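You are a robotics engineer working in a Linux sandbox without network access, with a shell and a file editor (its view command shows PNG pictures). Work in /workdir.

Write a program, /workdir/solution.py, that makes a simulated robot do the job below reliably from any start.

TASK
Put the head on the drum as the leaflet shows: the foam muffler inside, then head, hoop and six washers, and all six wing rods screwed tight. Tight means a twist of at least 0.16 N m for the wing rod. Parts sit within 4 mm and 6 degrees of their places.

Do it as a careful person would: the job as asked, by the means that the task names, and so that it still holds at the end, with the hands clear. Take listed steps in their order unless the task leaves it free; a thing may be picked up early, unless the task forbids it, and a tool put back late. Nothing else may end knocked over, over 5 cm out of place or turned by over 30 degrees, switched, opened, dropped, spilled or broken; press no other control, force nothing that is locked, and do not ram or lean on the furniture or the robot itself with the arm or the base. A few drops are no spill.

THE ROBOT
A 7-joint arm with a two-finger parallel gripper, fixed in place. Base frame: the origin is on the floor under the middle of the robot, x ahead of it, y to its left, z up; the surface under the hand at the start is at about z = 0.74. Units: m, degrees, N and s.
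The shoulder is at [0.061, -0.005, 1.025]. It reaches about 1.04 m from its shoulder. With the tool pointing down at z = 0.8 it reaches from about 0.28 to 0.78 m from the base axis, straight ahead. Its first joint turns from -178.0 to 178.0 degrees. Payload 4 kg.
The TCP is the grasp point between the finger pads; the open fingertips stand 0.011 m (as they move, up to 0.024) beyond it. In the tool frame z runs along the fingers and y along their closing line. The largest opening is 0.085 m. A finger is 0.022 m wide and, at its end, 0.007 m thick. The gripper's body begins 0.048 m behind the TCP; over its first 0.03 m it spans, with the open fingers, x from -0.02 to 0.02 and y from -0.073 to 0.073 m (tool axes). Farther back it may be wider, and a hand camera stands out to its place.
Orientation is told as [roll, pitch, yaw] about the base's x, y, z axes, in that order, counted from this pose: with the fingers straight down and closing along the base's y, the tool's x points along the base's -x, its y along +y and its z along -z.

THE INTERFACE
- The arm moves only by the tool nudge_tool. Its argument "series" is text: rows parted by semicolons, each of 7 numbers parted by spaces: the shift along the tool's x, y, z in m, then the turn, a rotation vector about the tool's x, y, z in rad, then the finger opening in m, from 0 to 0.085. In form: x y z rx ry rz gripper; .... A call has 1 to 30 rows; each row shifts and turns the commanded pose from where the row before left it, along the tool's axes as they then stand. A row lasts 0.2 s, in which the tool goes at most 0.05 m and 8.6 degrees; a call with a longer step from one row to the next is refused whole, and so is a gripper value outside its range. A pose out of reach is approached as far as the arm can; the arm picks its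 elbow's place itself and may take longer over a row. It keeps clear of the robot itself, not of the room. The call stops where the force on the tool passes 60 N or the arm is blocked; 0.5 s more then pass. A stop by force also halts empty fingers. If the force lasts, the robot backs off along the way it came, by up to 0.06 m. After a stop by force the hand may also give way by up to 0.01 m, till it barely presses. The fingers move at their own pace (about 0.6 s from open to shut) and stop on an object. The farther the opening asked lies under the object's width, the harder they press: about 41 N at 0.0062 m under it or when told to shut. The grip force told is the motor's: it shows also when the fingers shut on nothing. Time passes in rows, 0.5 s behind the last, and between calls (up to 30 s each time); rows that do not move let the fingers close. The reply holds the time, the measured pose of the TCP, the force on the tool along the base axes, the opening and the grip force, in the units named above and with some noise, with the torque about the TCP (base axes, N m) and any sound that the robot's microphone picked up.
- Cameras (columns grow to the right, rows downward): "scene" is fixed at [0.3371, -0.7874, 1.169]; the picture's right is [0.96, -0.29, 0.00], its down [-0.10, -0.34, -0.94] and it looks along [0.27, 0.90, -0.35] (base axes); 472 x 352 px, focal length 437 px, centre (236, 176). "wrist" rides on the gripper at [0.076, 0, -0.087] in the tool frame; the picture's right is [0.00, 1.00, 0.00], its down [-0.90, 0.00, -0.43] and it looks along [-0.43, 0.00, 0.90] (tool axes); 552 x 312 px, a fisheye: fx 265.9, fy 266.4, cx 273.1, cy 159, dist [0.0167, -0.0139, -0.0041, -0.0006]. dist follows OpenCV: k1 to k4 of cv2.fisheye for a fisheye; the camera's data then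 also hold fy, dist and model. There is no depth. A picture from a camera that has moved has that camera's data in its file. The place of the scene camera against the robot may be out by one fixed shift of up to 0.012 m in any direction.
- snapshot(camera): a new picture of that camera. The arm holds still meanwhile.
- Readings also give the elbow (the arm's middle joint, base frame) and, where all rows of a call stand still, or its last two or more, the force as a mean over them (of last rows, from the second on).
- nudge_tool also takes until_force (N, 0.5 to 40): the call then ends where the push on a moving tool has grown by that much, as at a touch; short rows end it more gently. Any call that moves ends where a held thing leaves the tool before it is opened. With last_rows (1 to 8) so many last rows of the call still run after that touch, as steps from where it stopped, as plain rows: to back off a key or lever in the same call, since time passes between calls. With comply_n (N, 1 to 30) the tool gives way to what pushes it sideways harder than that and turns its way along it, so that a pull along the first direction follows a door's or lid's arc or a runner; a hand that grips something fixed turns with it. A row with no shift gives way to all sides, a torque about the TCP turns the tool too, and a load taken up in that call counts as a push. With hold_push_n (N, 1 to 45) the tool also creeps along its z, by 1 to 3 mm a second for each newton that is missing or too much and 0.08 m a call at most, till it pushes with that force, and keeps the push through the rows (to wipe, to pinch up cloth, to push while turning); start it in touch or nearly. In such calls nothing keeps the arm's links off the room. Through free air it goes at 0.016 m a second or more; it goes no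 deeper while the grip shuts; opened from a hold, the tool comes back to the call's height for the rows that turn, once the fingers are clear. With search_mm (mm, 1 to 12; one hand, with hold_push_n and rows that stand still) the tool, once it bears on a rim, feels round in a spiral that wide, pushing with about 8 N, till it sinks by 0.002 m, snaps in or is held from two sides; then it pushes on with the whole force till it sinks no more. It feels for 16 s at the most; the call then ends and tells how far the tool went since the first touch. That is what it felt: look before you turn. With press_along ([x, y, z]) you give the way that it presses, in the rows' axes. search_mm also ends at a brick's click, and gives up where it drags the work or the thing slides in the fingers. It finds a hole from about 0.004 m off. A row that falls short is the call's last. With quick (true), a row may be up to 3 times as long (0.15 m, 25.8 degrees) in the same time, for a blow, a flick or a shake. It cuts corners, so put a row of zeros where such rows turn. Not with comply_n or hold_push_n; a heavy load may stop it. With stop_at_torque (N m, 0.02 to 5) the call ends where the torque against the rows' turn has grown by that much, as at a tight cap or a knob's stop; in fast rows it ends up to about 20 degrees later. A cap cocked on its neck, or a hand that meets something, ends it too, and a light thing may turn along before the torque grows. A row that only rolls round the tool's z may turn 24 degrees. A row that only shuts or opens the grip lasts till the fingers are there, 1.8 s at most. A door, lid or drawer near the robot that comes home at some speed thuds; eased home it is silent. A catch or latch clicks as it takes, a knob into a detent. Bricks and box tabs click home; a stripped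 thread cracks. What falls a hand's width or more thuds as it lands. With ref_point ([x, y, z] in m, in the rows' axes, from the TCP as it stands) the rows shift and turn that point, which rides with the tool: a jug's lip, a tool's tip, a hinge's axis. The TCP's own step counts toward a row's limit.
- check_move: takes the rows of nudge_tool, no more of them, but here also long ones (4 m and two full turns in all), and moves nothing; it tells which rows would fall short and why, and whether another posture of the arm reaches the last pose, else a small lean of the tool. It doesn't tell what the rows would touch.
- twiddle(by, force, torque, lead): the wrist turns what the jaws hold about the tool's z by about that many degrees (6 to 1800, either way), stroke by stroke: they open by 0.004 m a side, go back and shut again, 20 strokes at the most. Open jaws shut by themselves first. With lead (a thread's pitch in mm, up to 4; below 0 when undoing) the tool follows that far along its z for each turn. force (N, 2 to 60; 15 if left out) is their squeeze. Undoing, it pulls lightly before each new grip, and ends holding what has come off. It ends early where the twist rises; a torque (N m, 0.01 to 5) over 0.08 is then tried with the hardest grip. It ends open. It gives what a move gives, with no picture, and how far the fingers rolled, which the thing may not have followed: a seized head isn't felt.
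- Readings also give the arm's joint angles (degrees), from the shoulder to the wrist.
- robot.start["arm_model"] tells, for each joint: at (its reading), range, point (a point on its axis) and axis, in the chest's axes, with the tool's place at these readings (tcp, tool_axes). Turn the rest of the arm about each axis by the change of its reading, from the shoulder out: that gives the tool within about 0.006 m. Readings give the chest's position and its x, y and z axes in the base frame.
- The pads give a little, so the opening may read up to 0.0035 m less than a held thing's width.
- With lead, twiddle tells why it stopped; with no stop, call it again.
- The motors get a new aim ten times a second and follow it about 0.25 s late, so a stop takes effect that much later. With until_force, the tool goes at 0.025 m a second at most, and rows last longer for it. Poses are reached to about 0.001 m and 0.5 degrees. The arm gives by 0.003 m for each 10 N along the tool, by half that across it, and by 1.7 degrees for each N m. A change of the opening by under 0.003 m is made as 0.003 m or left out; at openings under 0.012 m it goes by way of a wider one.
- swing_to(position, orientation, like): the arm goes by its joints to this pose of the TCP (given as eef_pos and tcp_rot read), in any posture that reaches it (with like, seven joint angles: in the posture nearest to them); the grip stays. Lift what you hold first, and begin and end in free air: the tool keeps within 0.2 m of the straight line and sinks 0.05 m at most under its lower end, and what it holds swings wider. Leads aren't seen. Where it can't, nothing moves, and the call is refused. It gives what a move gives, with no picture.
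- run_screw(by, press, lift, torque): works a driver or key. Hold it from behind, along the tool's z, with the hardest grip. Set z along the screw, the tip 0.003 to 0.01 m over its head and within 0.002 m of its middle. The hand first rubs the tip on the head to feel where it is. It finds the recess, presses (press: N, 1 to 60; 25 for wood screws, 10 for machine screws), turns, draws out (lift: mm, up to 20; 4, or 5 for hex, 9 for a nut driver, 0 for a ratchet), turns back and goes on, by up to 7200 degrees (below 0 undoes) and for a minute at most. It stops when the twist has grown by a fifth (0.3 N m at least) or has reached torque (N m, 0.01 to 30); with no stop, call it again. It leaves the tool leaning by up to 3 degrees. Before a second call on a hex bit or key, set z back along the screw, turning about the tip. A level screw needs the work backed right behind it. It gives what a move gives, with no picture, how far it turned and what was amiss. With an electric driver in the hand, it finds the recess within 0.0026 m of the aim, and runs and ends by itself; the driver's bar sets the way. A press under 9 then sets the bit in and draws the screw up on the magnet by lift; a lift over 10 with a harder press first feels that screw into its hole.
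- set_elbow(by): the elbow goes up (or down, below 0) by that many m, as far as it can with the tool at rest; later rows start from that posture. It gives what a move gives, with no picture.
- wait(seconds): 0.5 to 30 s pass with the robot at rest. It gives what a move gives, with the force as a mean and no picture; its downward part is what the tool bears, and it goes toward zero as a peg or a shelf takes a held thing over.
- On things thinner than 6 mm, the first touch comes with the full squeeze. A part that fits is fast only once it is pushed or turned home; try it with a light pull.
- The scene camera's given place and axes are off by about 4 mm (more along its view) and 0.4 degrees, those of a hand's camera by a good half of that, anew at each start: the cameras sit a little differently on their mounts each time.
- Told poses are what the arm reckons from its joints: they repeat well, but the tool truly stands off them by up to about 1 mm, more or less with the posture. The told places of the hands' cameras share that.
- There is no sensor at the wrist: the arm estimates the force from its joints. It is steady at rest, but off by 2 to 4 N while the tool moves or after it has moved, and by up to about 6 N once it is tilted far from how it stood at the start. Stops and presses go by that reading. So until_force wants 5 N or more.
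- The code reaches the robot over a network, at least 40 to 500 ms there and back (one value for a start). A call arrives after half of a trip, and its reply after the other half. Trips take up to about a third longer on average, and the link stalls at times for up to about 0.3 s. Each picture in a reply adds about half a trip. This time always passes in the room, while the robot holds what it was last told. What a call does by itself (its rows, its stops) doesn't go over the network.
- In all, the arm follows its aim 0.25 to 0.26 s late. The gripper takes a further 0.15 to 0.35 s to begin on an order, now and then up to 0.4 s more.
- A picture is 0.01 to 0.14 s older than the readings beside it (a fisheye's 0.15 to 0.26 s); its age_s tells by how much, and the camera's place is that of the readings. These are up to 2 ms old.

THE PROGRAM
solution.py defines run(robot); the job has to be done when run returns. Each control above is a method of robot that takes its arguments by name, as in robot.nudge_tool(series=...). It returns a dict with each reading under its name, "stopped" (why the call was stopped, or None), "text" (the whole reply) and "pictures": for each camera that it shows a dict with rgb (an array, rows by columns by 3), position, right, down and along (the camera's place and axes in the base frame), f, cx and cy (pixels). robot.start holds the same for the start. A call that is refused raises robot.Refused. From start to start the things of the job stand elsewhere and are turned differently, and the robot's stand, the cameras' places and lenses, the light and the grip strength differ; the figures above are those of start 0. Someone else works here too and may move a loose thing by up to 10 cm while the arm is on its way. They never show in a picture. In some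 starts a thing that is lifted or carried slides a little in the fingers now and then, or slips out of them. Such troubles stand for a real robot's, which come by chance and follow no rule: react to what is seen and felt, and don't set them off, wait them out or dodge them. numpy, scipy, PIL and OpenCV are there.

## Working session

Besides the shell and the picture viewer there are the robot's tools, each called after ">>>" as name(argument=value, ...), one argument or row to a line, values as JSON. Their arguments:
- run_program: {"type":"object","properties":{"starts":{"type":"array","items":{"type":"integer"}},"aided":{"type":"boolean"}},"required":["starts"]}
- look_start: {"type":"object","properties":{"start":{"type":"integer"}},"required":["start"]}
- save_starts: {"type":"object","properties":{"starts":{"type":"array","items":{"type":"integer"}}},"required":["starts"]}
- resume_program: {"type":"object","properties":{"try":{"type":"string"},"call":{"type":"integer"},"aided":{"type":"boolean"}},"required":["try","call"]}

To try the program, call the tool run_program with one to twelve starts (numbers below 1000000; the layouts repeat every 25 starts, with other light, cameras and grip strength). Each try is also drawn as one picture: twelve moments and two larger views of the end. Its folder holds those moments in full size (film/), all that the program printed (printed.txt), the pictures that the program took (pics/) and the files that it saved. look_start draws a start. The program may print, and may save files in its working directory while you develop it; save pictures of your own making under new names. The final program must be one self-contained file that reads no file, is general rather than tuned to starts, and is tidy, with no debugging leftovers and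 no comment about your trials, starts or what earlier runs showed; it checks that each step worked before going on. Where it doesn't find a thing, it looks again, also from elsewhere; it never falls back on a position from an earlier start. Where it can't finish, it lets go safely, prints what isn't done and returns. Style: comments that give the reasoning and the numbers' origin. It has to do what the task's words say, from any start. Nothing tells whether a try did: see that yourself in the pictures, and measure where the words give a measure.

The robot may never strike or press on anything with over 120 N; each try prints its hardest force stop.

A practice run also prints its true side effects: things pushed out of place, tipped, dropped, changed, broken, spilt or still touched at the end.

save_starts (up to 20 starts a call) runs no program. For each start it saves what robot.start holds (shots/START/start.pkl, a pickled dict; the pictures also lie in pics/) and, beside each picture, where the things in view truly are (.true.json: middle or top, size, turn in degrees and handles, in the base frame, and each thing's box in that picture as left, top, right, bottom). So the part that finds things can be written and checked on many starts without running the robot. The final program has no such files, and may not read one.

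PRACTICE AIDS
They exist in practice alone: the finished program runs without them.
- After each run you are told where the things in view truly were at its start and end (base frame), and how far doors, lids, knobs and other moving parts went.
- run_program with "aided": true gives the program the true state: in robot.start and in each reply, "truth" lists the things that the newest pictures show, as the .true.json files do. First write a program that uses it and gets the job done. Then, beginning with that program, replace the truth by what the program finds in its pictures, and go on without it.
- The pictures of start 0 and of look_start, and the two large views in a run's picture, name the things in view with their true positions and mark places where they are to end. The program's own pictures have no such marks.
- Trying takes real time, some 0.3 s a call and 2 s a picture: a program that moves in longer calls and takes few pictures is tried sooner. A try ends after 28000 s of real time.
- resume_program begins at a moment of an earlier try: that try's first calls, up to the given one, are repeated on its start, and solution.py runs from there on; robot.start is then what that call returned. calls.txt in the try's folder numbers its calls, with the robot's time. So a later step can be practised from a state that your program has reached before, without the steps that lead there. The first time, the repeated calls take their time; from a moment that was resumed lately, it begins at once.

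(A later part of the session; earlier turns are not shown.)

```bash
cd /workdir && cat src/i_plan.py src/h_things.py src/e_board.py
```

```text
# ---------------------------------------------------------------------------- planning grasps

class Hold:
    """A way to take a thing: the tool's pose, the thing's width between the pads, the opening to come in
    with, the way out, the thing's pose and its bulk as balls, and the opening to shut to."""

    def __init__(self, p, R, width, opening, way, thing_p, thing_R, balls, squeeze=0.0):
        self.p, self.R, self.width, self.opening, self.way = p, R, width, opening, way
        self.balls, self.squeeze, self.crowded = balls, squeeze, False
        self.seat(p, R, thing_p, thing_R)

    def seat(self, p, R, thing_p, thing_R):
        self.inner_p, self.inner_R = R.T @ (thing_p - p), R.T @ thing_R

    def load(self):
        return np.column_stack([self.inner_p + self.balls[:, :3] @ self.inner_R.T, self.balls[:, 3]])

    def tool_pose(self, p, R):
        """Where the tool has to be for the thing to have this pose."""
        axes = R @ self.inner_R.T
        return p - axes @ self.inner_p, axes

    def thing_pose(self, p, R):
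        return p + R @ self.inner_p, R @ self.inner_R


def patch(half, low, high):
    return np.array([(u, s) for u in np.arange(0.0005 - half, half, 0.001) for s in np.arange(low, high, 0.001)])


# Where the pads can bear on a rod: the width, the turns of the closing line about the rod's axis, the face
# (mm by mm, across and along the rod), the area of it that makes a sure hold, and what they must stay off.
ENDS = (0.032, [0, 180], patch(0.0035, -0.0045, 0.004), 50, patch(0.001, 0.06, 0.061))
FLATS = (0.007, [90, 270], patch(0.015, -0.0065, 0.006), 150, patch(0.006, 0.012, 0.024))
SHANK = (0.0045, range(0, 360, 15), patch(0.005, 0.026, 0.054), 170, patch(0.008, 0.0, 0.025))


def holds_on(rod, face):
    """Tool poses that put the pads on that face of the rod and point downward: the places, the axes, how
    sure each hold is (up to 1), and a number shared by those with the same axes."""
    width, rolls, points, enough, off_limits = face
    shifts = np.array([(x, z) for x in np.arange(-0.012, 0.0121, 0.002) for z in np.arange(-0.012, 0.0121, 0.001)])
    middle = points.mean(0)
    found = []
    for roll in rolls:
        for swing in range(-105, 106, 15):
            local = turn(UP, roll - 90) @ turn([0, 1, 0], swing)
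            axes = rod.R @ local
            if axes[2, 2] > -0.4 or abs(axes[2, 1]) > 0.45:
                continue
            c, s = heading(swing)[:2]

            def covered(plane):
                across, along = ((plane - middle) @ [[c, s], [-s, c]]).T
                return ((np.abs(across - shifts[:, :1]) < 0.011) & (along < shifts[:, 1:])).sum(1)

            sure = np.minimum(covered(points) / enough, 1) * (covered(off_limits) == 0)
            for (x, z), value in zip(shifts[sure > 0.5], sure[sure > 0.5]):
                tcp = rod.p + rod.axis * middle[1] + axes @ [x, 0, z - tip_reach(width)]
                # Of equally sure holds, those in the middle of the pads forgive most.
                found.append((tcp, axes, value - 5 * abs(x) - 2 * abs(z - 0.006), roll * 1000 + swing))
    return [np.array(column) for column in zip(*found)]


def rod_holds(rod, faces, fixed, loose, arm, upright):
    """Holds on the rod that the hand can reach and leave, best first. `fixed` solids must not be touched,
    but the fingertips may go down to a floor; `loose` ones are avoided where that can be. With `upright`,
    holds count less the more the tool would have to lean to stand the rod up."""
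    options = []
    for face in faces:
        columns = holds_on(rod, face)
        if not columns:
            continue
        opening = max(face[0] + 0.008, 0.015)
        hand = hand_shape(opening)
        fine = clearance(columns[0], columns[1], hand_shape(face[0])[TIP_CORNERS], fixed) > -0.0002
        places, axes, sure, group = [column[fine] for column in columns]
        if not len(places):
            continue
        room = clearance(places + UP * 0.003, axes, hand, fixed)
        elbow_room = clearance(places + UP * 0.003, axes, hand, loose)
        lean = np.degrees(np.arccos(-axes[:, 2, 2]))
        merit = 3 * sure + 700 * np.minimum(room, 0.003) + 600 * np.clip(elbow_room, -0.003, 0.003) - (lean / 50) ** 2
        if upright:
            merit -= (np.degrees(np.arccos(np.clip(axes[:, :, 2] @ rod.axis, -1, 1))) / 55) ** 2
            merit += 0.7 * (axes[:, :, 0] @ rod.axis > -0.3)         # the camera sees the tip
        merit[room < 0.0012] = -np.inf
        for g in np.unique(group):
            i = np.flatnonzero(group == g)[np.argmax(merit[group == g])]
            if np.isfinite(merit[i]):
                options.append((merit[i], places[i], axes[i], face[0], opening, elbow_room[i]))
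    for merit, p, R, width, opening, elbow_room in sorted(options, key=lambda option: -option[0]):
        if not arm.reaches(p, R):
            continue
        lying = clearance(rod.p, rod.R, Rod.BALLS, fixed)
        for way in [UP] if rod.hole is not None else [UP, -R[:, 2], unit(UP - 3 * at(R[:, 2], 0))]:
            path = np.array([way * d for d in (0.008, 0.016, 0.025, 0.035, 0.05)]
                            + [way * 0.05 + UP * h for h in (0.02, 0.05)])
            if clearance(p + path, R, hand_shape(opening), fixed).min() > 0.001 \
                    and clearance(p + path, R, hand_shape(opening), loose).min() > min(elbow_room, 0.001) - 0.001 \
                    and clearance(rod.p + path, rod.R, Rod.BALLS, fixed).min() > min(lying, 0) - 0.001 \
                    and arm.reaches(p + path[-2], R):
                hold = Hold(p, R, width, opening, way, rod.p, rod.R, Rod.BALLS)
                hold.crowded = elbow_room < 0
                yield hold
                break


def balls_of(points, radius):
    return np.column_stack([points, np.full(len(points), radius)])


def ranked(holds, fixed, arm, least_gap):
    """Of (cost, hold) pairs, the holds that the hand can come in to and lift from, best first."""
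    options = []
    for cost, hold in holds:
        path = hold.p + np.outer([0, 0.012, 0.025, 0.05], hold.way)
        gap = clearance(path, hold.R, hand_shape(hold.opening), fixed).min()
        postures = arm.postures(hold.p, hold.R) if gap > least_gap else []
        if postures and arm.reaches(path[-1], hold.R):
            options.append((cost + 4000 * max(0.008 - gap, 0) + arm.strain(postures[0]), len(options), hold))
    return [hold for *_, hold in sorted(options)]


def muffler_holds(p, R):
    """(Cost, hold) pairs for the muffler: across its round side or, where it lies, across its ends."""
    balls = np.array([(0, 0, z, 0.029) for z in (-0.015, 0.015)])
    for yaw in bearing(R[:, 2]) + np.arange(0, 360, 15):
        for lean in (0, 15, 30, 45):
            axes = tool(yaw, lean)
            along = abs(axes[:, 1] @ R[:, 2])
            if along < 0.1 or along > 0.99:
                # The pads bear over the middle of a lying muffler and on the upper half of a standing one.
                tcp = p - axes[:, 2] * 0.008 + R[:, 2] * R[2, 2] * 0.006
                width = 0.055 if along < 0.1 else 0.061
                yield 0.3 * lean, Hold(tcp, axes, width, width + 0.02, UP, p, R, balls, width - 0.017)


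def head_holds(p, R):
    """(Cost, hold) pairs for the head: one pad 10 mm under its ring and one on top. The hand's body keeps
    off the table only if the fingers point down a little; the head tips into line as they shut."""
    balls = balls_of(np.vstack([ring(0.1, -0.007), ring(0.05, -0.007, n=12)]), 0.008)
    for azimuth in range(0, 360, 4):
        for dip in (22, 30):
            under = p + R @ (-0.107 * heading(azimuth) - 0.013 * UP)
            across = R @ (np.sin(np.radians(dip)) * heading(azimuth) + np.cos(np.radians(dip)) * UP)
            for side in (1, -1):
                axes = R @ tool(azimuth, 90 - dip, 90 * side)
                tcp = under + across * 0.009 + axes[:, 2] * (0.01 - tip_reach(0.018))
                yield 3 * (dip - 22), Hold(tcp, axes, 0.015, 0.036, -axes[:, 2], tcp + axes @ [0, 0.0045 * side, 0.1195],
                                           frame(axes[:, 1] * side, np.cross(axes[:, 1] * side, axes[:, 2])), balls)


def hoop_holds(p, R, depth):
    """(Cost, hold) pairs for the hoop: from above, on its wall between two ears."""
    balls = balls_of(np.vstack([ring(0.105, -0.006), six()]), 0.01)
    for azimuth in range(30, 360, 60):
        for side in (90, -90):
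            tcp = p + R @ (0.1043 * heading(azimuth) + UP * (0.016 - depth + tip_reach(0.003)))
            yield 0, Hold(tcp, R @ tool(azimuth + side), 0.004, 0.024, R[:, 2], p, R, balls)


def best_placing(hold, poses, solids, arm, least_gap):
    """Of the thing's poses (cost, place, axes), the number of the one that the hand can best bring it down to
    and let go at; None if there is none."""
    options = []
    for k, (cost, p, R) in enumerate(poses):
        p, R = hold.tool_pose(p, R)
        gap = clearance(p + np.outer([0, 0.02], UP), R, hand_shape(hold.opening), solids).min()
        if gap > least_gap:
            # The last joint is near its limit when the camera is on the robot's side of the tool.
            inward = -unit(at(p, 0)) @ R[:, 0]
            options.append((cost + 4000 * max(0.008 - gap, 0) + 10 * inward, k, p, R))
    found = []
    for cost, k, p, R in sorted(options, key=lambda option: option[0]):
        postures = arm.postures(p, R)
        if postures and arm.reaches(p + UP * 0.04, R):
            found.append((cost + arm.strain(postures[0]), k))
            if len(found) == 25:
                break
    return min(found)[1] if found else None


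# ---------------------------------------------------------------------------- finding the other things

def six(radius=0.121):
    """The places of the lugs or the ears about the drum's axis."""
    return np.array([radius * heading(60 * k) for k in range(6)])


def marks(*rings):
    return np.vstack([np.column_stack([points, np.full(len(points), weight / len(points))])
                      for points, weight in rings])


def spots(inner, outer):
    """Marks for six round steel parts: paint at the inner radius and none at the outer, away from the drum."""
    on = np.vstack([ring(inner, centre=c, n=4) for c in six()])
    off = np.vstack([ring(outer, centre=c, n=6) for c in six()])
    return marks((on, 1), (off[np.hypot(off[:, 0], off[:, 1]) > 0.12], -1))


# The frames of the shell, the hoop and the head are at the lugs' tops, the ears' tops and the film.
LUG_TOP, EAR_TOP, FILM_TOP, SHELL_FLOOR = 0.812, 0.828, 0.830, 0.766        # with all parts in place
EAR_ON_BOARD, FILM_ON_PEDESTAL = 0.768, 0.800
SHELL = Shape([ring(r, centre=c) for c in six() for r in (0.008, 0.0045)], solid=False, core=0.116)
HOOP = Shape([ring(r, centre=c) for c in six() for r in (0.012, 0.0047)], solid=False, core=0.116)
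EAR = Shape([ring(r, centre=(0.121, 0)) for r in (0.012, 0.0047)], solid=False, core=0.116)
EAR_RIM = Shape(EAR.parts[:1], solid=False, core=0.116)
HEAD = Shape([ring(0.032, n=48), barrel(0.107, -0.013, -0.004, 96)], solid=False)
HOLE = Shape([ring(0.0028)], "dark")
WASHER = Shape([barrel(0.008, -0.0045, 0.0045)], "red")      # its body; a stem goes 3 mm further down
MUFFLER = Shape([barrel(0.0275, -0.0305, 0.0305, 48)], "foam")
STANDING_MUFFLER = Shape(MUFFLER.parts + [ring(0.0275, 0.0305, n=48)], "foam", solid=False)
PATTERNS = {SHELL: ("steel", spots(0.0055, 0.012), range(0, 60, 2)),
            HOOP: ("steel", spots(0.0085, 0.016), range(0, 60, 2)),
            HEAD: ("dark", marks((ring(0.027), 1), (ring(0.012), 0.5), (ring(0.038), -1.5)), [0])}
FLAT = [0.003, 0.003, 0, 0, 0, 2]       # play for a thing that lies level at a known height
FREE = [0.005, 0.005, 0.008, 6, 6, 2]


def find_round(views, shape, guess):
    """The pose of the shell, the hoop or the head, or None: first it is sought level and near the guess,
    then as far off as someone may have moved it, then at any height and tilted."""
    paint, pattern, yaws = PATTERNS[shape]
    lifts = np.arange(0.752, 0.86, 0.012) - guess[2]
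    for reach, lifts, play in ((0.012, [0], FLAT), (0.12, [0], FLAT), (0.09, lifts, FREE)):
        p, R = seek(views, paint, pattern, guess, reach, yaws, lifts)
        p, R, share = fit(views, shape, p, R, play, (4, 3, 2, 2) if play is FLAT else (14, 10, 7, 5, 3, 2, 2))
        LOG('   round', round(share, 2), p.round(4), round(bearing(R[:, 0]), 2), 'tilt %.1f' % angle(R[:, 2], UP))
        if share > 0.55:
            return p, R
    return None


def red_spots(view):
    """The pixels at the middles of red blobs, with their areas."""
    red = ndimage.binary_fill_holes((view.red > 0.12) & (view.warm > 0.25) & (view.free > 0))
    _, _, stats, centres = cv2.connectedComponentsWithStats(red.astype(np.uint8))
    return zip(centres[1:], stats[1:, cv2.CC_STAT_AREA])


def level_washers(view, z):
    """The washers that stand level with their middles at this height, wholly in the picture."""
    found = []
    for pixel, area in red_spots(view):
        p = view.on_level(pixel, z)
        radius = 0.008 * view.focal[0] / np.linalg.norm(p - view.origin)
        if 0.7 < area / (np.pi * radius ** 2) < 1.9:
            p, _, share = fit([view], WASHER, p, np.eye(3), FLAT, (3, 2, 2))
            if share > 0.6 and view.sample(view.free, view.project(p + ring(0.01))).min() > 0.5:
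                found.append(p)
    return found


def calibrate(views, board):
    """The camera's seat error and the board's place that best explain where the row of washers shows in
    pictures taken with the hand turned different ways. None if too few washers show."""
    z, seen = Board.STRIP_TOP + 0.0045, []
    for view in views:
        for p in level_washers(view, z):
            k = np.argmin([np.linalg.norm(p - seat) for seat in board.washer_seats])
            if np.linalg.norm(p - board.washer_seats[k]) < 0.022:
                seen.append((view, k, view.project(p)))
    if len(seen) < 8:
        return None
    # How far the camera may sit off (as stated), and the board as its outline gave it.
    play = np.array([0.002, 0.002, 0.003, 0.004, 0.004, 0.004, 0.1, 0.1, 10])

    def misses(x):
        for view in views:
            view.seat(x[:6] * play[:6])
        seats = board.moved(*(x[6:] * play[6:])).washer_seats
        return np.concatenate([(view.project(at(seats[k], z)) - pixel) / 0.3 for view, k, pixel in seen] + [x])

    x = least_squares(misses, np.zeros(9), loss="soft_l1").x
    LOG('cal', len(seen), np.abs(misses(x)[:-9]).mean() * .3, x * play)
    return x[:6] * play[:6], board.moved(*(x[6:] * play[6:]))


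def aligned(views, board):
    """The board turned about its washers and shifted so that the rack's holes are where they show."""
    pairs = [(seat, seat, 0.1) for seat in board.washer_seats]
    pairs += [(hole, seen_hole(view, hole), 1) for view in views for hole in board.rack_holes]
    pairs = [pair for pair in pairs if pair[1] is not None]

    def misses(x):
        other = board.moved(*x)
        return np.concatenate([(other.place(*board.local(old)) - new)[:2] * weight / 0.0005
                               for old, new, weight in pairs])

    LOG('aligned', len(pairs) - 6)
    return board.moved(*least_squares(misses, np.zeros(3), loss="cauchy", x_scale=[1e-3, 1e-3, 0.1]).x)


def find_muffler(views, board, corner, far_corner):
    """The muffler's pose, standing or lying in this part of the board's frame, or None."""
    points = board.grid(corner, far_corner, 0.008, [0.768, 0.784, 0.797])
    scores = votes(views, [cv2.GaussianBlur(view.foam, (0, 0), 14) for view in views], points)
    for spot in peaks(points, scores, 0.3, 0.04)[:3]:
        near = sorted(views, key=lambda view: np.linalg.norm(view.origin - spot))[:3]
        options = [fit(near, MUFFLER, spot, R, [0.01] * 3 + [12] * 3, (14, 9, 5, 3, 2, 2))
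                   for R in [np.eye(3)] + [frame(heading(yaw), UP) for yaw in range(0, 180, 30)]]
        p, R, share = max(options, key=lambda option: option[2])
        LOG('   muffler', np.round([o[2] for o in options], 2), p.round(4), round(angle(R[:, 2], UP)))
        if share > 0.5:
            if abs(R[2, 2]) > 0.85:
                upright = frame(R[:, 2] * np.sign(R[2, 2]), R[:, 1])
                p, R, share = fit(near, STANDING_MUFFLER, p, upright, [0.003] * 3 + [5] * 3, (3, 2, 2, 2))
            return p, R
    return None


def find_cloths(views, board):
    """The cloths beyond either end of the board, as heaps."""
    heaps = []
    for near, far in ((0.42, 0.7), (-0.7, -0.42)):
        points = board.grid((-0.36, near), (0.2, far), 0.012, np.arange(0.746, 0.81, 0.012))
        points = points[votes(views, [view.cloth for view in views], points) > 0.55]
        if len(points):
            heaps.append(Heap(points, 0.008))
    return heaps


# ---------------------------------------------------------------------------- the work board

class Board:
    """The work board and its fixtures. Its frame has a pointing away from the robot and b to the
    left; all sizes were measured off calibrated pictures."""
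    TOP, HALF = 0.754, np.array([0.165, 0.435])
    RACK_TOP, STRIP_TOP, ROW = 0.792, 0.770, -0.142

    def __init__(self, x, y, yaw):
        self.origin, self.yaw, self.axes = np.array([x, y, 0.0]), yaw, turn(UP, yaw)
        self.rack_holes = [self.place(self.ROW, 0.17 + 0.047 * k, self.RACK_TOP) for k in range(6)]
        self.washer_seats = [self.place(self.ROW, -0.18 - 0.045 * k, self.STRIP_TOP) for k in range(6)]
        self.rack = self.block(-0.157, -0.127, 0.15, 0.425, self.RACK_TOP)
        self.solids = [self.block(-0.165, 0.165, -0.435, 0.435, self.TOP), self.rack,
                       self.block(-0.157, -0.127, -0.42, -0.165, self.STRIP_TOP),
                       post(self.place(0.022, 0.295), TABLE, 0.798, 0.06)]      # the head's pedestal
        self.leaflet = self.block(0.19, 0.40, -0.21, 0.21, 1.0)

    def place(self, a, b, z=0.0):
        return self.origin + self.axes @ [a, b, z]

    def moved(self, dx, dy, degrees):
        return Board(self.origin[0] + dx, self.origin[1] + dy, self.yaw + degrees)

    def local(self, points):
        return (points - self.origin) @ self.axes

    def grid(self, corner, far_corner, step, heights):
        a, b, z = np.meshgrid(*[np.arange(low, high, step) for low, high in zip(corner, far_corner)], heights)
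        return np.column_stack([a.ravel(), b.ravel(), z.ravel()]) @ self.axes.T + self.origin

    def block(self, a0, a1, b0, b1, top):
        return Box(self.place((a0 + a1) / 2, (b0 + b1) / 2, (TABLE + top) / 2), self.axes,
                   [(a1 - a0) / 2, (b1 - b0) / 2, (top - TABLE) / 2])


def find_board(views):
    """Lays the board's outline over a bird's-eye map of wood against table. Gives the best board and
    the share of its outline that the pictures bear out."""
    cell = 0.006
    x, y = np.meshgrid(np.arange(-0.5, 1.4, cell), np.arange(-1.3, 1.3, cell), indexing="ij")
    votes = np.zeros(x.shape, np.float32)
    for view in views:
        pixels = view.project(np.stack([x, y, np.full(x.shape, Board.TOP)], -1))
        votes += view.sample((1.0 * view.wood() - view.green()) * view.free, pixels)
    votes = np.clip(votes, -1, 1)
    u, v = np.meshgrid(*[np.arange(-85, 86) * cell] * 2, indexing="ij")
    best = (-np.inf, None)
    for yaw in np.arange(-90, 90, 2.0):
        c, s = heading(yaw)[:2]
        outside = np.maximum(np.abs(c * u + s * v) - Board.HALF[0], np.abs(c * v - s * u) - Board.HALF[1])
        stencil = np.float32(-np.clip(outside / cell, -1, 1) * (np.abs(outside) < 0.035))
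        score = cv2.filter2D(votes, -1, stencil, borderType=cv2.BORDER_CONSTANT) / np.abs(stencil).sum()
        i = np.unravel_index(np.argmax(score), score.shape)
        if score[i] > best[0]:
            best = (score[i], (x[i], y[i], yaw))
    share, (x, y, yaw) = best
    return Board(x, y, yaw if heading(yaw)[:2] @ [x, y] > 0 else wrap(yaw + 180)), share
```

>>> run_program(
  starts=[100,102,105,106,114,115,121,124],
  aided=true,
)

```text
start 100: the program ran to its end; ended at 569 s after 407 calls; force stops 0; side effects: none; picture: runs/023_start100/film.png
truly, at the start (base frame, m): drum head middle [0.73, 0.36, 0.794], turned -90.0 degrees; foam muffler middle [0.507, -0.07, 0.77], turned 41.0 degrees; sleeve washer middle [0.566, -0.115, 0.773], turned -90.0 degrees; drum hoop middle [0.733, -0.23, 0.769], turned -90.0 degrees; sleeve washer middle [0.566, -0.16, 0.773], turned -90.0 degrees; sleeve washer middle [0.566, -0.25, 0.773], turned -90.0 degrees; sleeve washer middle [0.566, -0.205, 0.773], turned -90.0 degrees; sleeve washer middle [0.566, -0.295, 0.773], turned -90.0 degrees; sleeve washer middle [0.566, -0.34, 0.773], turned -90.0 degrees; wing rod middle [0.506, 0.319, 0.747], turned -73.0 degrees; wing rod middle [0.488, 0.46, 0.747], turned 39.0 degrees; wing rod middle [0.46, 0.469, 0.75], turned 120.0 degrees; wing rod middle [0.527, 0.203, 0.748], turned 19.0 degrees; wing rod middle [0.543, 0.356, 0.772], turned -91.0 degrees; wing rod middle [0.566, 0.282, 0.79], turned 0.0 degrees
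truly, at the end (base frame, m): drum head middle [0.733, 0.369, 0.794], turned -87.0 degrees; foam muffler middle [0.743, 0.066, 0.796], turned 10.0 degrees; sleeve washer middle [0.566, -0.115, 0.773], turned -90.0 degrees; drum hoop middle [0.733, -0.23, 0.769], turned -90.0 degrees; sleeve washer middle [0.566, -0.16, 0.773], turned -90.0 degrees; sleeve washer middle [0.566, -0.25, 0.773], turned -90.0 degrees; sleeve washer middle [0.566, -0.205, 0.773], turned -90.0 degrees; sleeve washer middle [0.566, -0.295, 0.773], turned -90.0 degrees; sleeve washer middle [0.566, -0.34, 0.773], turned -90.0 degrees; wing rod middle [0.506, 0.319, 0.747], turned -73.0 degrees; wing rod middle [0.488, 0.46, 0.747], turned 39.0 degrees; wing rod middle [0.46, 0.469, 0.75], turned 120.0 degrees; wing rod middle [0.527, 0.203, 0.748], turned 19.0 degrees; wing rod middle [0.543, 0.356, 0.772], turned -91.0 degrees; wing rod middle [0.566, 0.282, 0.79], turned 0.0 degrees; drum work board middle [0.708, 0.065, 0.769], turned -90.0 degrees

start 102: the program ran to its end; ended at 2146 s after 1510 calls; force stops 0; side effects: none; picture: runs/023_start102/film.png
truly, at the start (base frame, m): drum head middle [0.68, 0.36, 0.794], turned -90.0 degrees; foam muffler middle [0.503, -0.045, 0.784], turned -100.0 degrees; sleeve washer middle [0.516, -0.115, 0.773], turned -90.0 degrees; drum hoop middle [0.683, -0.23, 0.769], turned -90.0 degrees; sleeve washer middle [0.516, -0.16, 0.773], turned -90.0 degrees; sleeve washer middle [0.516, -0.25, 0.773], turned -90.0 degrees; sleeve washer middle [0.516, -0.205, 0.773], turned -90.0 degrees; sleeve washer middle [0.516, -0.295, 0.773], turned -90.0 degrees; sleeve washer middle [0.516, -0.34, 0.773], turned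 -90.0 degrees; wing rod middle [0.453, 0.299, 0.747], turned -34.0 degrees; wing rod middle [0.458, 0.411, 0.747], turned -77.0 degrees; wing rod middle [0.482, 0.448, 0.758], turned -90.0 degrees; wing rod middle [0.495, 0.218, 0.761], turned 5.0 degrees; wing rod middle [0.442, 0.5, 0.747], turned -59.0 degrees; wing rod middle [0.54, 0.311, 0.764], turned -84.0 degrees; drum work board middle [0.658, 0.065, 0.769], turned -90.0 degrees
truly, at the end (base frame, m): drum head middle [0.629, 0.061, 0.824], turned -179.0 degrees; sleeve washer middle [0.751, 0.063, 0.831], turned -75.0 degrees; drum hoop middle [0.63, 0.06, 0.829], turned -148.0 degrees; sleeve washer middle [0.509, 0.056, 0.831], turned -62.0 degrees; sleeve washer middle [0.566, 0.163, 0.831], turned 23.0 degrees; sleeve washer middle [0.576, -0.041, 0.835], turned -15.0 degrees; sleeve washer middle [0.516, -0.34, 0.773], turned -90.0 degrees; wing rod middle [0.516, 0.422, 0.79], turned 28.0 degrees; wing rod middle [0.515, 0.282, 0.79], turned -166.0 degrees; wing rod middle [0.516, 0.236, 0.79], turned 60.0 degrees; wing rod middle [0.515, 0.33, 0.79], turned -99.0 degrees; wing rod middle [0.54, 0.311, 0.764], turned -84.0 degrees; drum shell middle [0.63, 0.06, 0.791], turned -89.0 degrees; drum work board middle [0.658, 0.065, 0.769], turned -90.0 degrees; drum leaflet middle [0.938, 0.066, 0.873], turned -91.0 degrees

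start 105: the program ran to its end; ended at 8693 s after 6008 calls; force stops 0; side effects: none; picture: runs/023_start105/film.png
truly, at the start (base frame, m): drum head middle [0.226, 0.806, 0.794], turned -45.0 degrees; foam muffler middle [0.409, 0.4, 0.784], turned -135.0 degrees; sleeve washer middle [0.446, 0.354, 0.773], turned -45.0 degrees; drum hoop middle [0.646, 0.391, 0.769], turned -45.0 degrees; sleeve washer middle [0.478, 0.323, 0.773], turned -45.0 degrees; sleeve washer middle [0.542, 0.259, 0.773], turned -45.0 degrees; sleeve washer middle [0.51, 0.291, 0.773], turned -45.0 degrees; sleeve washer middle [0.573, 0.227, 0.773], turned -45.0 degrees; sleeve washer middle [0.605, 0.195, 0.773], turned -45.0 degrees; wing rod middle [0.118, 0.655, 0.789], turned -58.0 degrees; wing rod middle [0.037, 0.701, 0.751], turned -23.0 degrees; wing rod middle [0.071, 0.622, 0.747], turned 70.0 degrees; wing rod middle [0.183, 0.534, 0.747], turned -74.0 degrees; wing rod middle [0.017, 0.803, 0.757], turned 25.0 degrees; wing rod middle [0.194, 0.656, 0.761], turned -148.0 degrees; drum work board middle [0.419, 0.582, 0.769], turned -45.0 degrees
truly, at the end (base frame, m): drum head middle [0.353, 0.489, 0.824], turned -126.0 degrees; sleeve washer middle [0.432, 0.582, 0.831], turned 28.0 degrees; drum hoop middle [0.353, 0.49, 0.829], turned -40.0 degrees; sleeve washer middle [0.313, 0.604, 0.831], turned 15.0 degrees; sleeve washer middle [0.275, 0.398, 0.831], turned -32.0 degrees; sleeve washer middle [0.394, 0.376, 0.831], turned 14.0 degrees; sleeve washer middle [0.472, 0.468, 0.831], turned -70.0 degrees; wing rod middle [0.472, 0.467, 0.835], turned -76.0 degrees; wing rod middle [0.234, 0.512, 0.835], turned 65.0 degrees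; wing rod middle [0.432, 0.582, 0.835], turned 68.0 degrees; wing rod middle [0.274, 0.398, 0.835], turned -138.0 degrees; wing rod middle [0.313, 0.604, 0.835], turned 62.0 degrees; wing rod middle [0.19, 0.652, 0.761], turned -158.0 degrees; drum shell middle [0.353, 0.49, 0.791], turned -41.0 degrees; drum work board middle [0.419, 0.582, 0.769], turned -45.0 degrees; drum leaflet middle [0.618, 0.786, 0.873], turned -45.0 degrees

start 106: the program ran to its end; ended at 491 s after 370 calls; force stops 0; side effects: none; picture: runs/023_start106/film.png
truly, at the start (base frame, m): drum head middle [0.806, -0.226, 0.794], turned -135.0 degrees; foam muffler middle [0.534, -0.172, 0.77], turned 3.0 degrees; sleeve washer middle [0.354, -0.446, 0.773], turned -135.0 degrees; drum hoop middle [0.391, -0.646, 0.769], turned -135.0 degrees; sleeve washer middle [0.322, -0.478, 0.773], turned -135.0 degrees; sleeve washer middle [0.259, -0.542, 0.773], turned -135.0 degrees; sleeve washer middle [0.291, -0.51, 0.773], turned -135.0 degrees; sleeve washer middle [0.227, -0.573, 0.773], turned -135.0 degrees; sleeve washer middle [0.195, -0.605, 0.773], turned -135.0 degrees; wing rod middle [0.594, -0.083, 0.747], turned 108.0 degrees; wing rod middle [0.71, 0.017, 0.747], turned -68.0 degrees; wing rod middle [0.735, -0.066, 0.79], turned -45.0 degrees; wing rod middle [0.602, -0.199, 0.79], turned -45.0 degrees; wing rod middle [0.661, -0.071, 0.747], turned -87.0 degrees; wing rod middle [0.591, -0.15, 0.747], turned 104.0 degrees
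truly, at the end (base frame, m): drum head middle [0.806, -0.226, 0.794], turned -135.0 degrees; foam muffler middle [0.608, -0.443, 0.796], turned -12.0 degrees; sleeve washer middle [0.354, -0.446, 0.773], turned -135.0 degrees; drum hoop middle [0.391, -0.646, 0.769], turned -135.0 degrees; sleeve washer middle [0.322, -0.478, 0.773], turned -135.0 degrees; sleeve washer middle [0.259, -0.542, 0.773], turned -135.0 degrees; sleeve washer middle [0.291, -0.51, 0.773], turned -135.0 degrees; sleeve washer middle [0.227, -0.573, 0.773], turned -135.0 degrees; sleeve washer middle [0.195, -0.605, 0.773], turned -135.0 degrees; wing rod middle [0.594, -0.083, 0.747], turned 108.0 degrees; wing rod middle [0.71, 0.017, 0.747], turned -68.0 degrees; wing rod middle [0.735, -0.066, 0.79], turned -45.0 degrees; wing rod middle [0.602, -0.199, 0.79], turned -45.0 degrees; wing rod middle [0.661, -0.071, 0.747], turned -87.0 degrees; wing rod middle [0.591, -0.15, 0.747], turned 104.0 degrees; purple towel middle [0.855, 0.097, 0.761], its own corners [[0.786, 0.046, 0.744], [0.791, 0.14, 0.745], [0.88, 0.263, 0.719], [1.02, 0.013, 0.748]], 35% lying open

start 114: the program ran to its end; ended at 336 s after 257 calls; force stops 0; side effects: none; picture: runs/023_start114/film.png
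truly, at the start (base frame, m): drum head middle [0.68, 0.26, 0.794], turned -90.0 degrees; foam muffler middle [0.427, -0.157, 0.767], turned -89.0 degrees; sleeve washer middle [0.516, -0.215, 0.773], turned -90.0 degrees; drum hoop middle [0.683, -0.33, 0.769], turned -90.0 degrees; sleeve washer middle [0.516, -0.26, 0.773], turned -90.0 degrees; sleeve washer middle [0.516, -0.35, 0.773], turned -90.0 degrees; sleeve washer middle [0.516, -0.305, 0.773], turned -90.0 degrees; sleeve washer middle [0.516, -0.395, 0.773], turned -90.0 degrees; sleeve washer middle [0.516, -0.44, 0.773], turned -90.0 degrees; wing rod middle [0.459, 0.139, 0.747], turned 132.0 degrees; wing rod middle [0.464, 0.369, 0.747], turned -5.0 degrees; wing rod middle [0.368, 0.25, 0.747], turned -26.0 degrees; wing rod middle [0.552, 0.119, 0.761], turned 132.0 degrees; wing rod middle [0.474, 0.23, 0.747], turned -22.0 degrees; wing rod middle [0.476, 0.289, 0.747], turned -30.0 degrees; drum shell middle [0.693, -0.035, 0.791], turned -90.0 degrees
truly, at the end (base frame, m): drum head middle [0.68, 0.26, 0.794], turned -90.0 degrees; foam muffler middle [0.387, -0.297, 0.767], turned -68.0 degrees; sleeve washer middle [0.516, -0.215, 0.773], turned -90.0 degrees; drum hoop middle [0.683, -0.33, 0.769], turned -90.0 degrees; sleeve washer middle [0.516, -0.26, 0.773], turned -90.0 degrees; sleeve washer middle [0.516, -0.35, 0.773], turned -90.0 degrees; sleeve washer middle [0.516, -0.305, 0.773], turned -90.0 degrees; sleeve washer middle [0.516, -0.395, 0.773], turned -90.0 degrees; sleeve washer middle [0.516, -0.44, 0.773], turned -90.0 degrees; wing rod middle [0.459, 0.139, 0.747], turned 132.0 degrees; wing rod middle [0.464, 0.369, 0.747], turned -5.0 degrees; wing rod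 middle [0.368, 0.25, 0.747], turned -26.0 degrees; wing rod middle [0.552, 0.119, 0.761], turned 132.0 degrees; wing rod middle [0.474, 0.23, 0.747], turned -22.0 degrees; wing rod middle [0.476, 0.289, 0.747], turned -30.0 degrees; drum shell middle [0.693, -0.035, 0.791], turned -90.0 degrees

start 115: the program ran to its end; ended at 575 s after 385 calls; force stops 0; side effects: none; picture: runs/023_start115/film.png
truly, at the start (base frame, m): drum head middle [0.68, 0.46, 0.794], turned -90.0 degrees; foam muffler middle [0.526, 0.065, 0.784], turned -90.0 degrees; sleeve washer middle [0.516, -0.015, 0.773], turned -90.0 degrees; drum hoop middle [0.683, -0.13, 0.769], turned -90.0 degrees; sleeve washer middle [0.516, -0.06, 0.773], turned -90.0 degrees; sleeve washer middle [0.516, -0.15, 0.773], turned -90.0 degrees; sleeve washer middle [0.516, -0.105, 0.773], turned -90.0 degrees; sleeve washer middle [0.516, -0.195, 0.773], turned -90.0 degrees; sleeve washer middle [0.516, -0.24, 0.773], turned -90.0 degrees; wing rod middle [0.429, 0.509, 0.746], turned -177.0 degrees; wing rod middle [0.497, 0.532, 0.789], turned 83.0 degrees; wing rod middle [0.47, 0.565, 0.748], turned -139.0 degrees; wing rod middle [0.598, 0.323, 0.761], turned -108.0 degrees; wing rod middle [0.45, 0.501, 0.747], turned 6.0 degrees; wing rod middle [0.469, 0.417, 0.747], turned 6.0 degrees; drum work board middle [0.658, 0.165, 0.769], turned -90.0 degrees
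truly, at the end (base frame, m): drum head middle [0.68, 0.46, 0.794], turned -90.0 degrees; foam muffler middle [0.693, 0.165, 0.796], turned -103.0 degrees; sleeve washer middle [0.516, -0.015, 0.773], turned -90.0 degrees; drum hoop middle [0.683, -0.13, 0.769], turned -90.0 degrees; sleeve washer middle [0.516, -0.06, 0.773], turned -90.0 degrees; sleeve washer middle [0.516, -0.15, 0.773], turned -90.0 degrees; sleeve washer middle [0.516, -0.105, 0.773], turned -90.0 degrees; sleeve washer middle [0.516, -0.195, 0.773], turned -90.0 degrees; sleeve washer middle [0.516, -0.24, 0.773], turned -90.0 degrees; wing rod middle [0.429, 0.509, 0.746], turned -177.0 degrees; wing rod middle [0.497, 0.532, 0.789], turned 83.0 degrees; wing rod middle [0.47, 0.565, 0.748], turned -139.0 degrees; wing rod middle [0.598, 0.323, 0.761], turned -108.0 degrees; wing rod middle [0.45, 0.501, 0.747], turned 6.0 degrees; wing rod middle [0.469, 0.417, 0.747], turned 6.0 degrees; purple towel middle [0.486, 0.723, 0.761], its own corners [[0.474, 0.638, 0.744], [0.41, 0.708, 0.745], [0.387, 0.858, 0.719], [0.663, 0.78, 0.748]], 35% lying open

start 121: the program ran to its end; ended at 2629 s after 1797 calls; force stops 0; side effects: none; picture: runs/023_start121/film.png
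truly, at the start (base frame, m): drum head middle [0.68, 0.46, 0.794], turned -90.0 degrees; foam muffler middle [0.533, 0.067, 0.784], turned -89.0 degrees; sleeve washer middle [0.516, -0.015, 0.773], turned -90.0 degrees; drum hoop middle [0.683, -0.13, 0.769], turned -90.0 degrees; sleeve washer middle [0.516, -0.06, 0.773], turned -90.0 degrees; sleeve washer middle [0.516, -0.15, 0.773], turned -90.0 degrees; sleeve washer middle [0.516, -0.105, 0.773], turned -90.0 degrees; sleeve washer middle [0.516, -0.195, 0.773], turned -90.0 degrees; sleeve washer middle [0.516, -0.24, 0.773], turned -90.0 degrees; wing rod middle [0.49, 0.606, 0.747], turned -40.0 degrees; wing rod middle [0.462, 0.485, 0.747], turned -128.0 degrees; wing rod middle [0.465, 0.422, 0.75], turned -82.0 degrees; wing rod middle [0.475, 0.041, 0.752], turned -100.0 degrees; wing rod middle [0.516, 0.476, 0.79], turned 0.0 degrees; wing rod middle [0.63, 0.322, 0.761], turned -55.0 degrees
truly, at the end (base frame, m): drum head middle [0.61, 0.154, 0.824], turned -163.0 degrees; drum hoop middle [0.611, 0.154, 0.829], turned -21.0 degrees; sleeve washer middle [0.655, 0.267, 0.831], turned -7.0 degrees; sleeve washer middle [0.492, 0.134, 0.834], turned -117.0 degrees; sleeve washer middle [0.535, 0.249, 0.831], turned 21.0 degrees; sleeve washer middle [0.567, 0.043, 0.833], turned -5.0 degrees; sleeve washer middle [0.687, 0.06, 0.831], turned 33.0 degrees; wing rod middle [0.515, 0.334, 0.79], turned 176.0 degrees; wing rod middle [0.516, 0.428, 0.79], turned 34.0 degrees; wing rod middle [0.492, 0.132, 0.837], turned -76.0 degrees; wing rod middle [0.516, 0.57, 0.79], turned -60.0 degrees; wing rod middle [0.516, 0.476, 0.79], turned -4.0 degrees; wing rod middle [0.516, 0.524, 0.79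], turned 74.0 degrees; drum shell middle [0.609, 0.155, 0.791], turned -83.0 degrees; drum work board middle [0.658, 0.165, 0.769], turned -90.0 degrees

start 124: the program ran to its end; ended at 775 s after 408 calls; force stops 0; side effects: none; picture: runs/023_start124/film.png
truly, at the start (base frame, m): drum head middle [0.73, 0.31, 0.794], turned -90.0 degrees; foam muffler middle [0.512, -0.097, 0.777], turned 150.0 degrees; sleeve washer middle [0.566, -0.165, 0.773], turned -90.0 degrees; drum hoop middle [0.733, -0.28, 0.769], turned -90.0 degrees; sleeve washer middle [0.566, -0.21, 0.773], turned -90.0 degrees; sleeve washer middle [0.566, -0.3, 0.773], turned -90.0 degrees; sleeve washer middle [0.566, -0.255, 0.773], turned -90.0 degrees; sleeve washer middle [0.566, -0.345, 0.773], turned -90.0 degrees; sleeve washer middle [0.566, -0.39, 0.773], turned -90.0 degrees; wing rod middle [0.539, 0.366, 0.772], turned -63.0 degrees; wing rod middle [0.555, 0.473, 0.746], turned 142.0 degrees; wing rod middle [0.45, 0.42, 0.747], turned -24.0 degrees; wing rod middle [0.633, 0.169, 0.761], turned -8.0 degrees; wing rod middle [0.457, 0.234, 0.747], turned 108.0 degrees; wing rod middle [0.511, 0.215, 0.751], turned -176.0 degrees
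truly, at the end (base frame, m): drum head middle [0.737, 0.312, 0.794], turned -91.0 degrees; foam muffler middle [0.744, 0.015, 0.796], turned -115.0 degrees; sleeve washer middle [0.566, -0.165, 0.773], turned -90.0 degrees; drum hoop middle [0.733, -0.28, 0.769], turned -90.0 degrees; sleeve washer middle [0.566, -0.21, 0.773], turned -90.0 degrees; sleeve washer middle [0.566, -0.3, 0.773], turned -90.0 degrees; sleeve washer middle [0.566, -0.255, 0.773], turned -90.0 degrees; sleeve washer middle [0.566, -0.345, 0.773], turned -90.0 degrees; sleeve washer middle [0.566, -0.39, 0.773], turned -90.0 degrees; wing rod middle [0.539, 0.366, 0.772], turned -63.0 degrees; wing rod middle [0.555, 0.473, 0.746], turned 142.0 degrees; wing rod middle [0.45, 0.42, 0.747], turned -24.0 degrees; wing rod middle [0.633, 0.17, 0.761], turned -8.0 degrees; wing rod middle [0.457, 0.234, 0.747], turned 108.0 degrees; wing rod middle [0.511, 0.215, 0.75], turned -176.0 degrees; drum work board middle [0.708, 0.015, 0.769], turned -90.0 degrees
```

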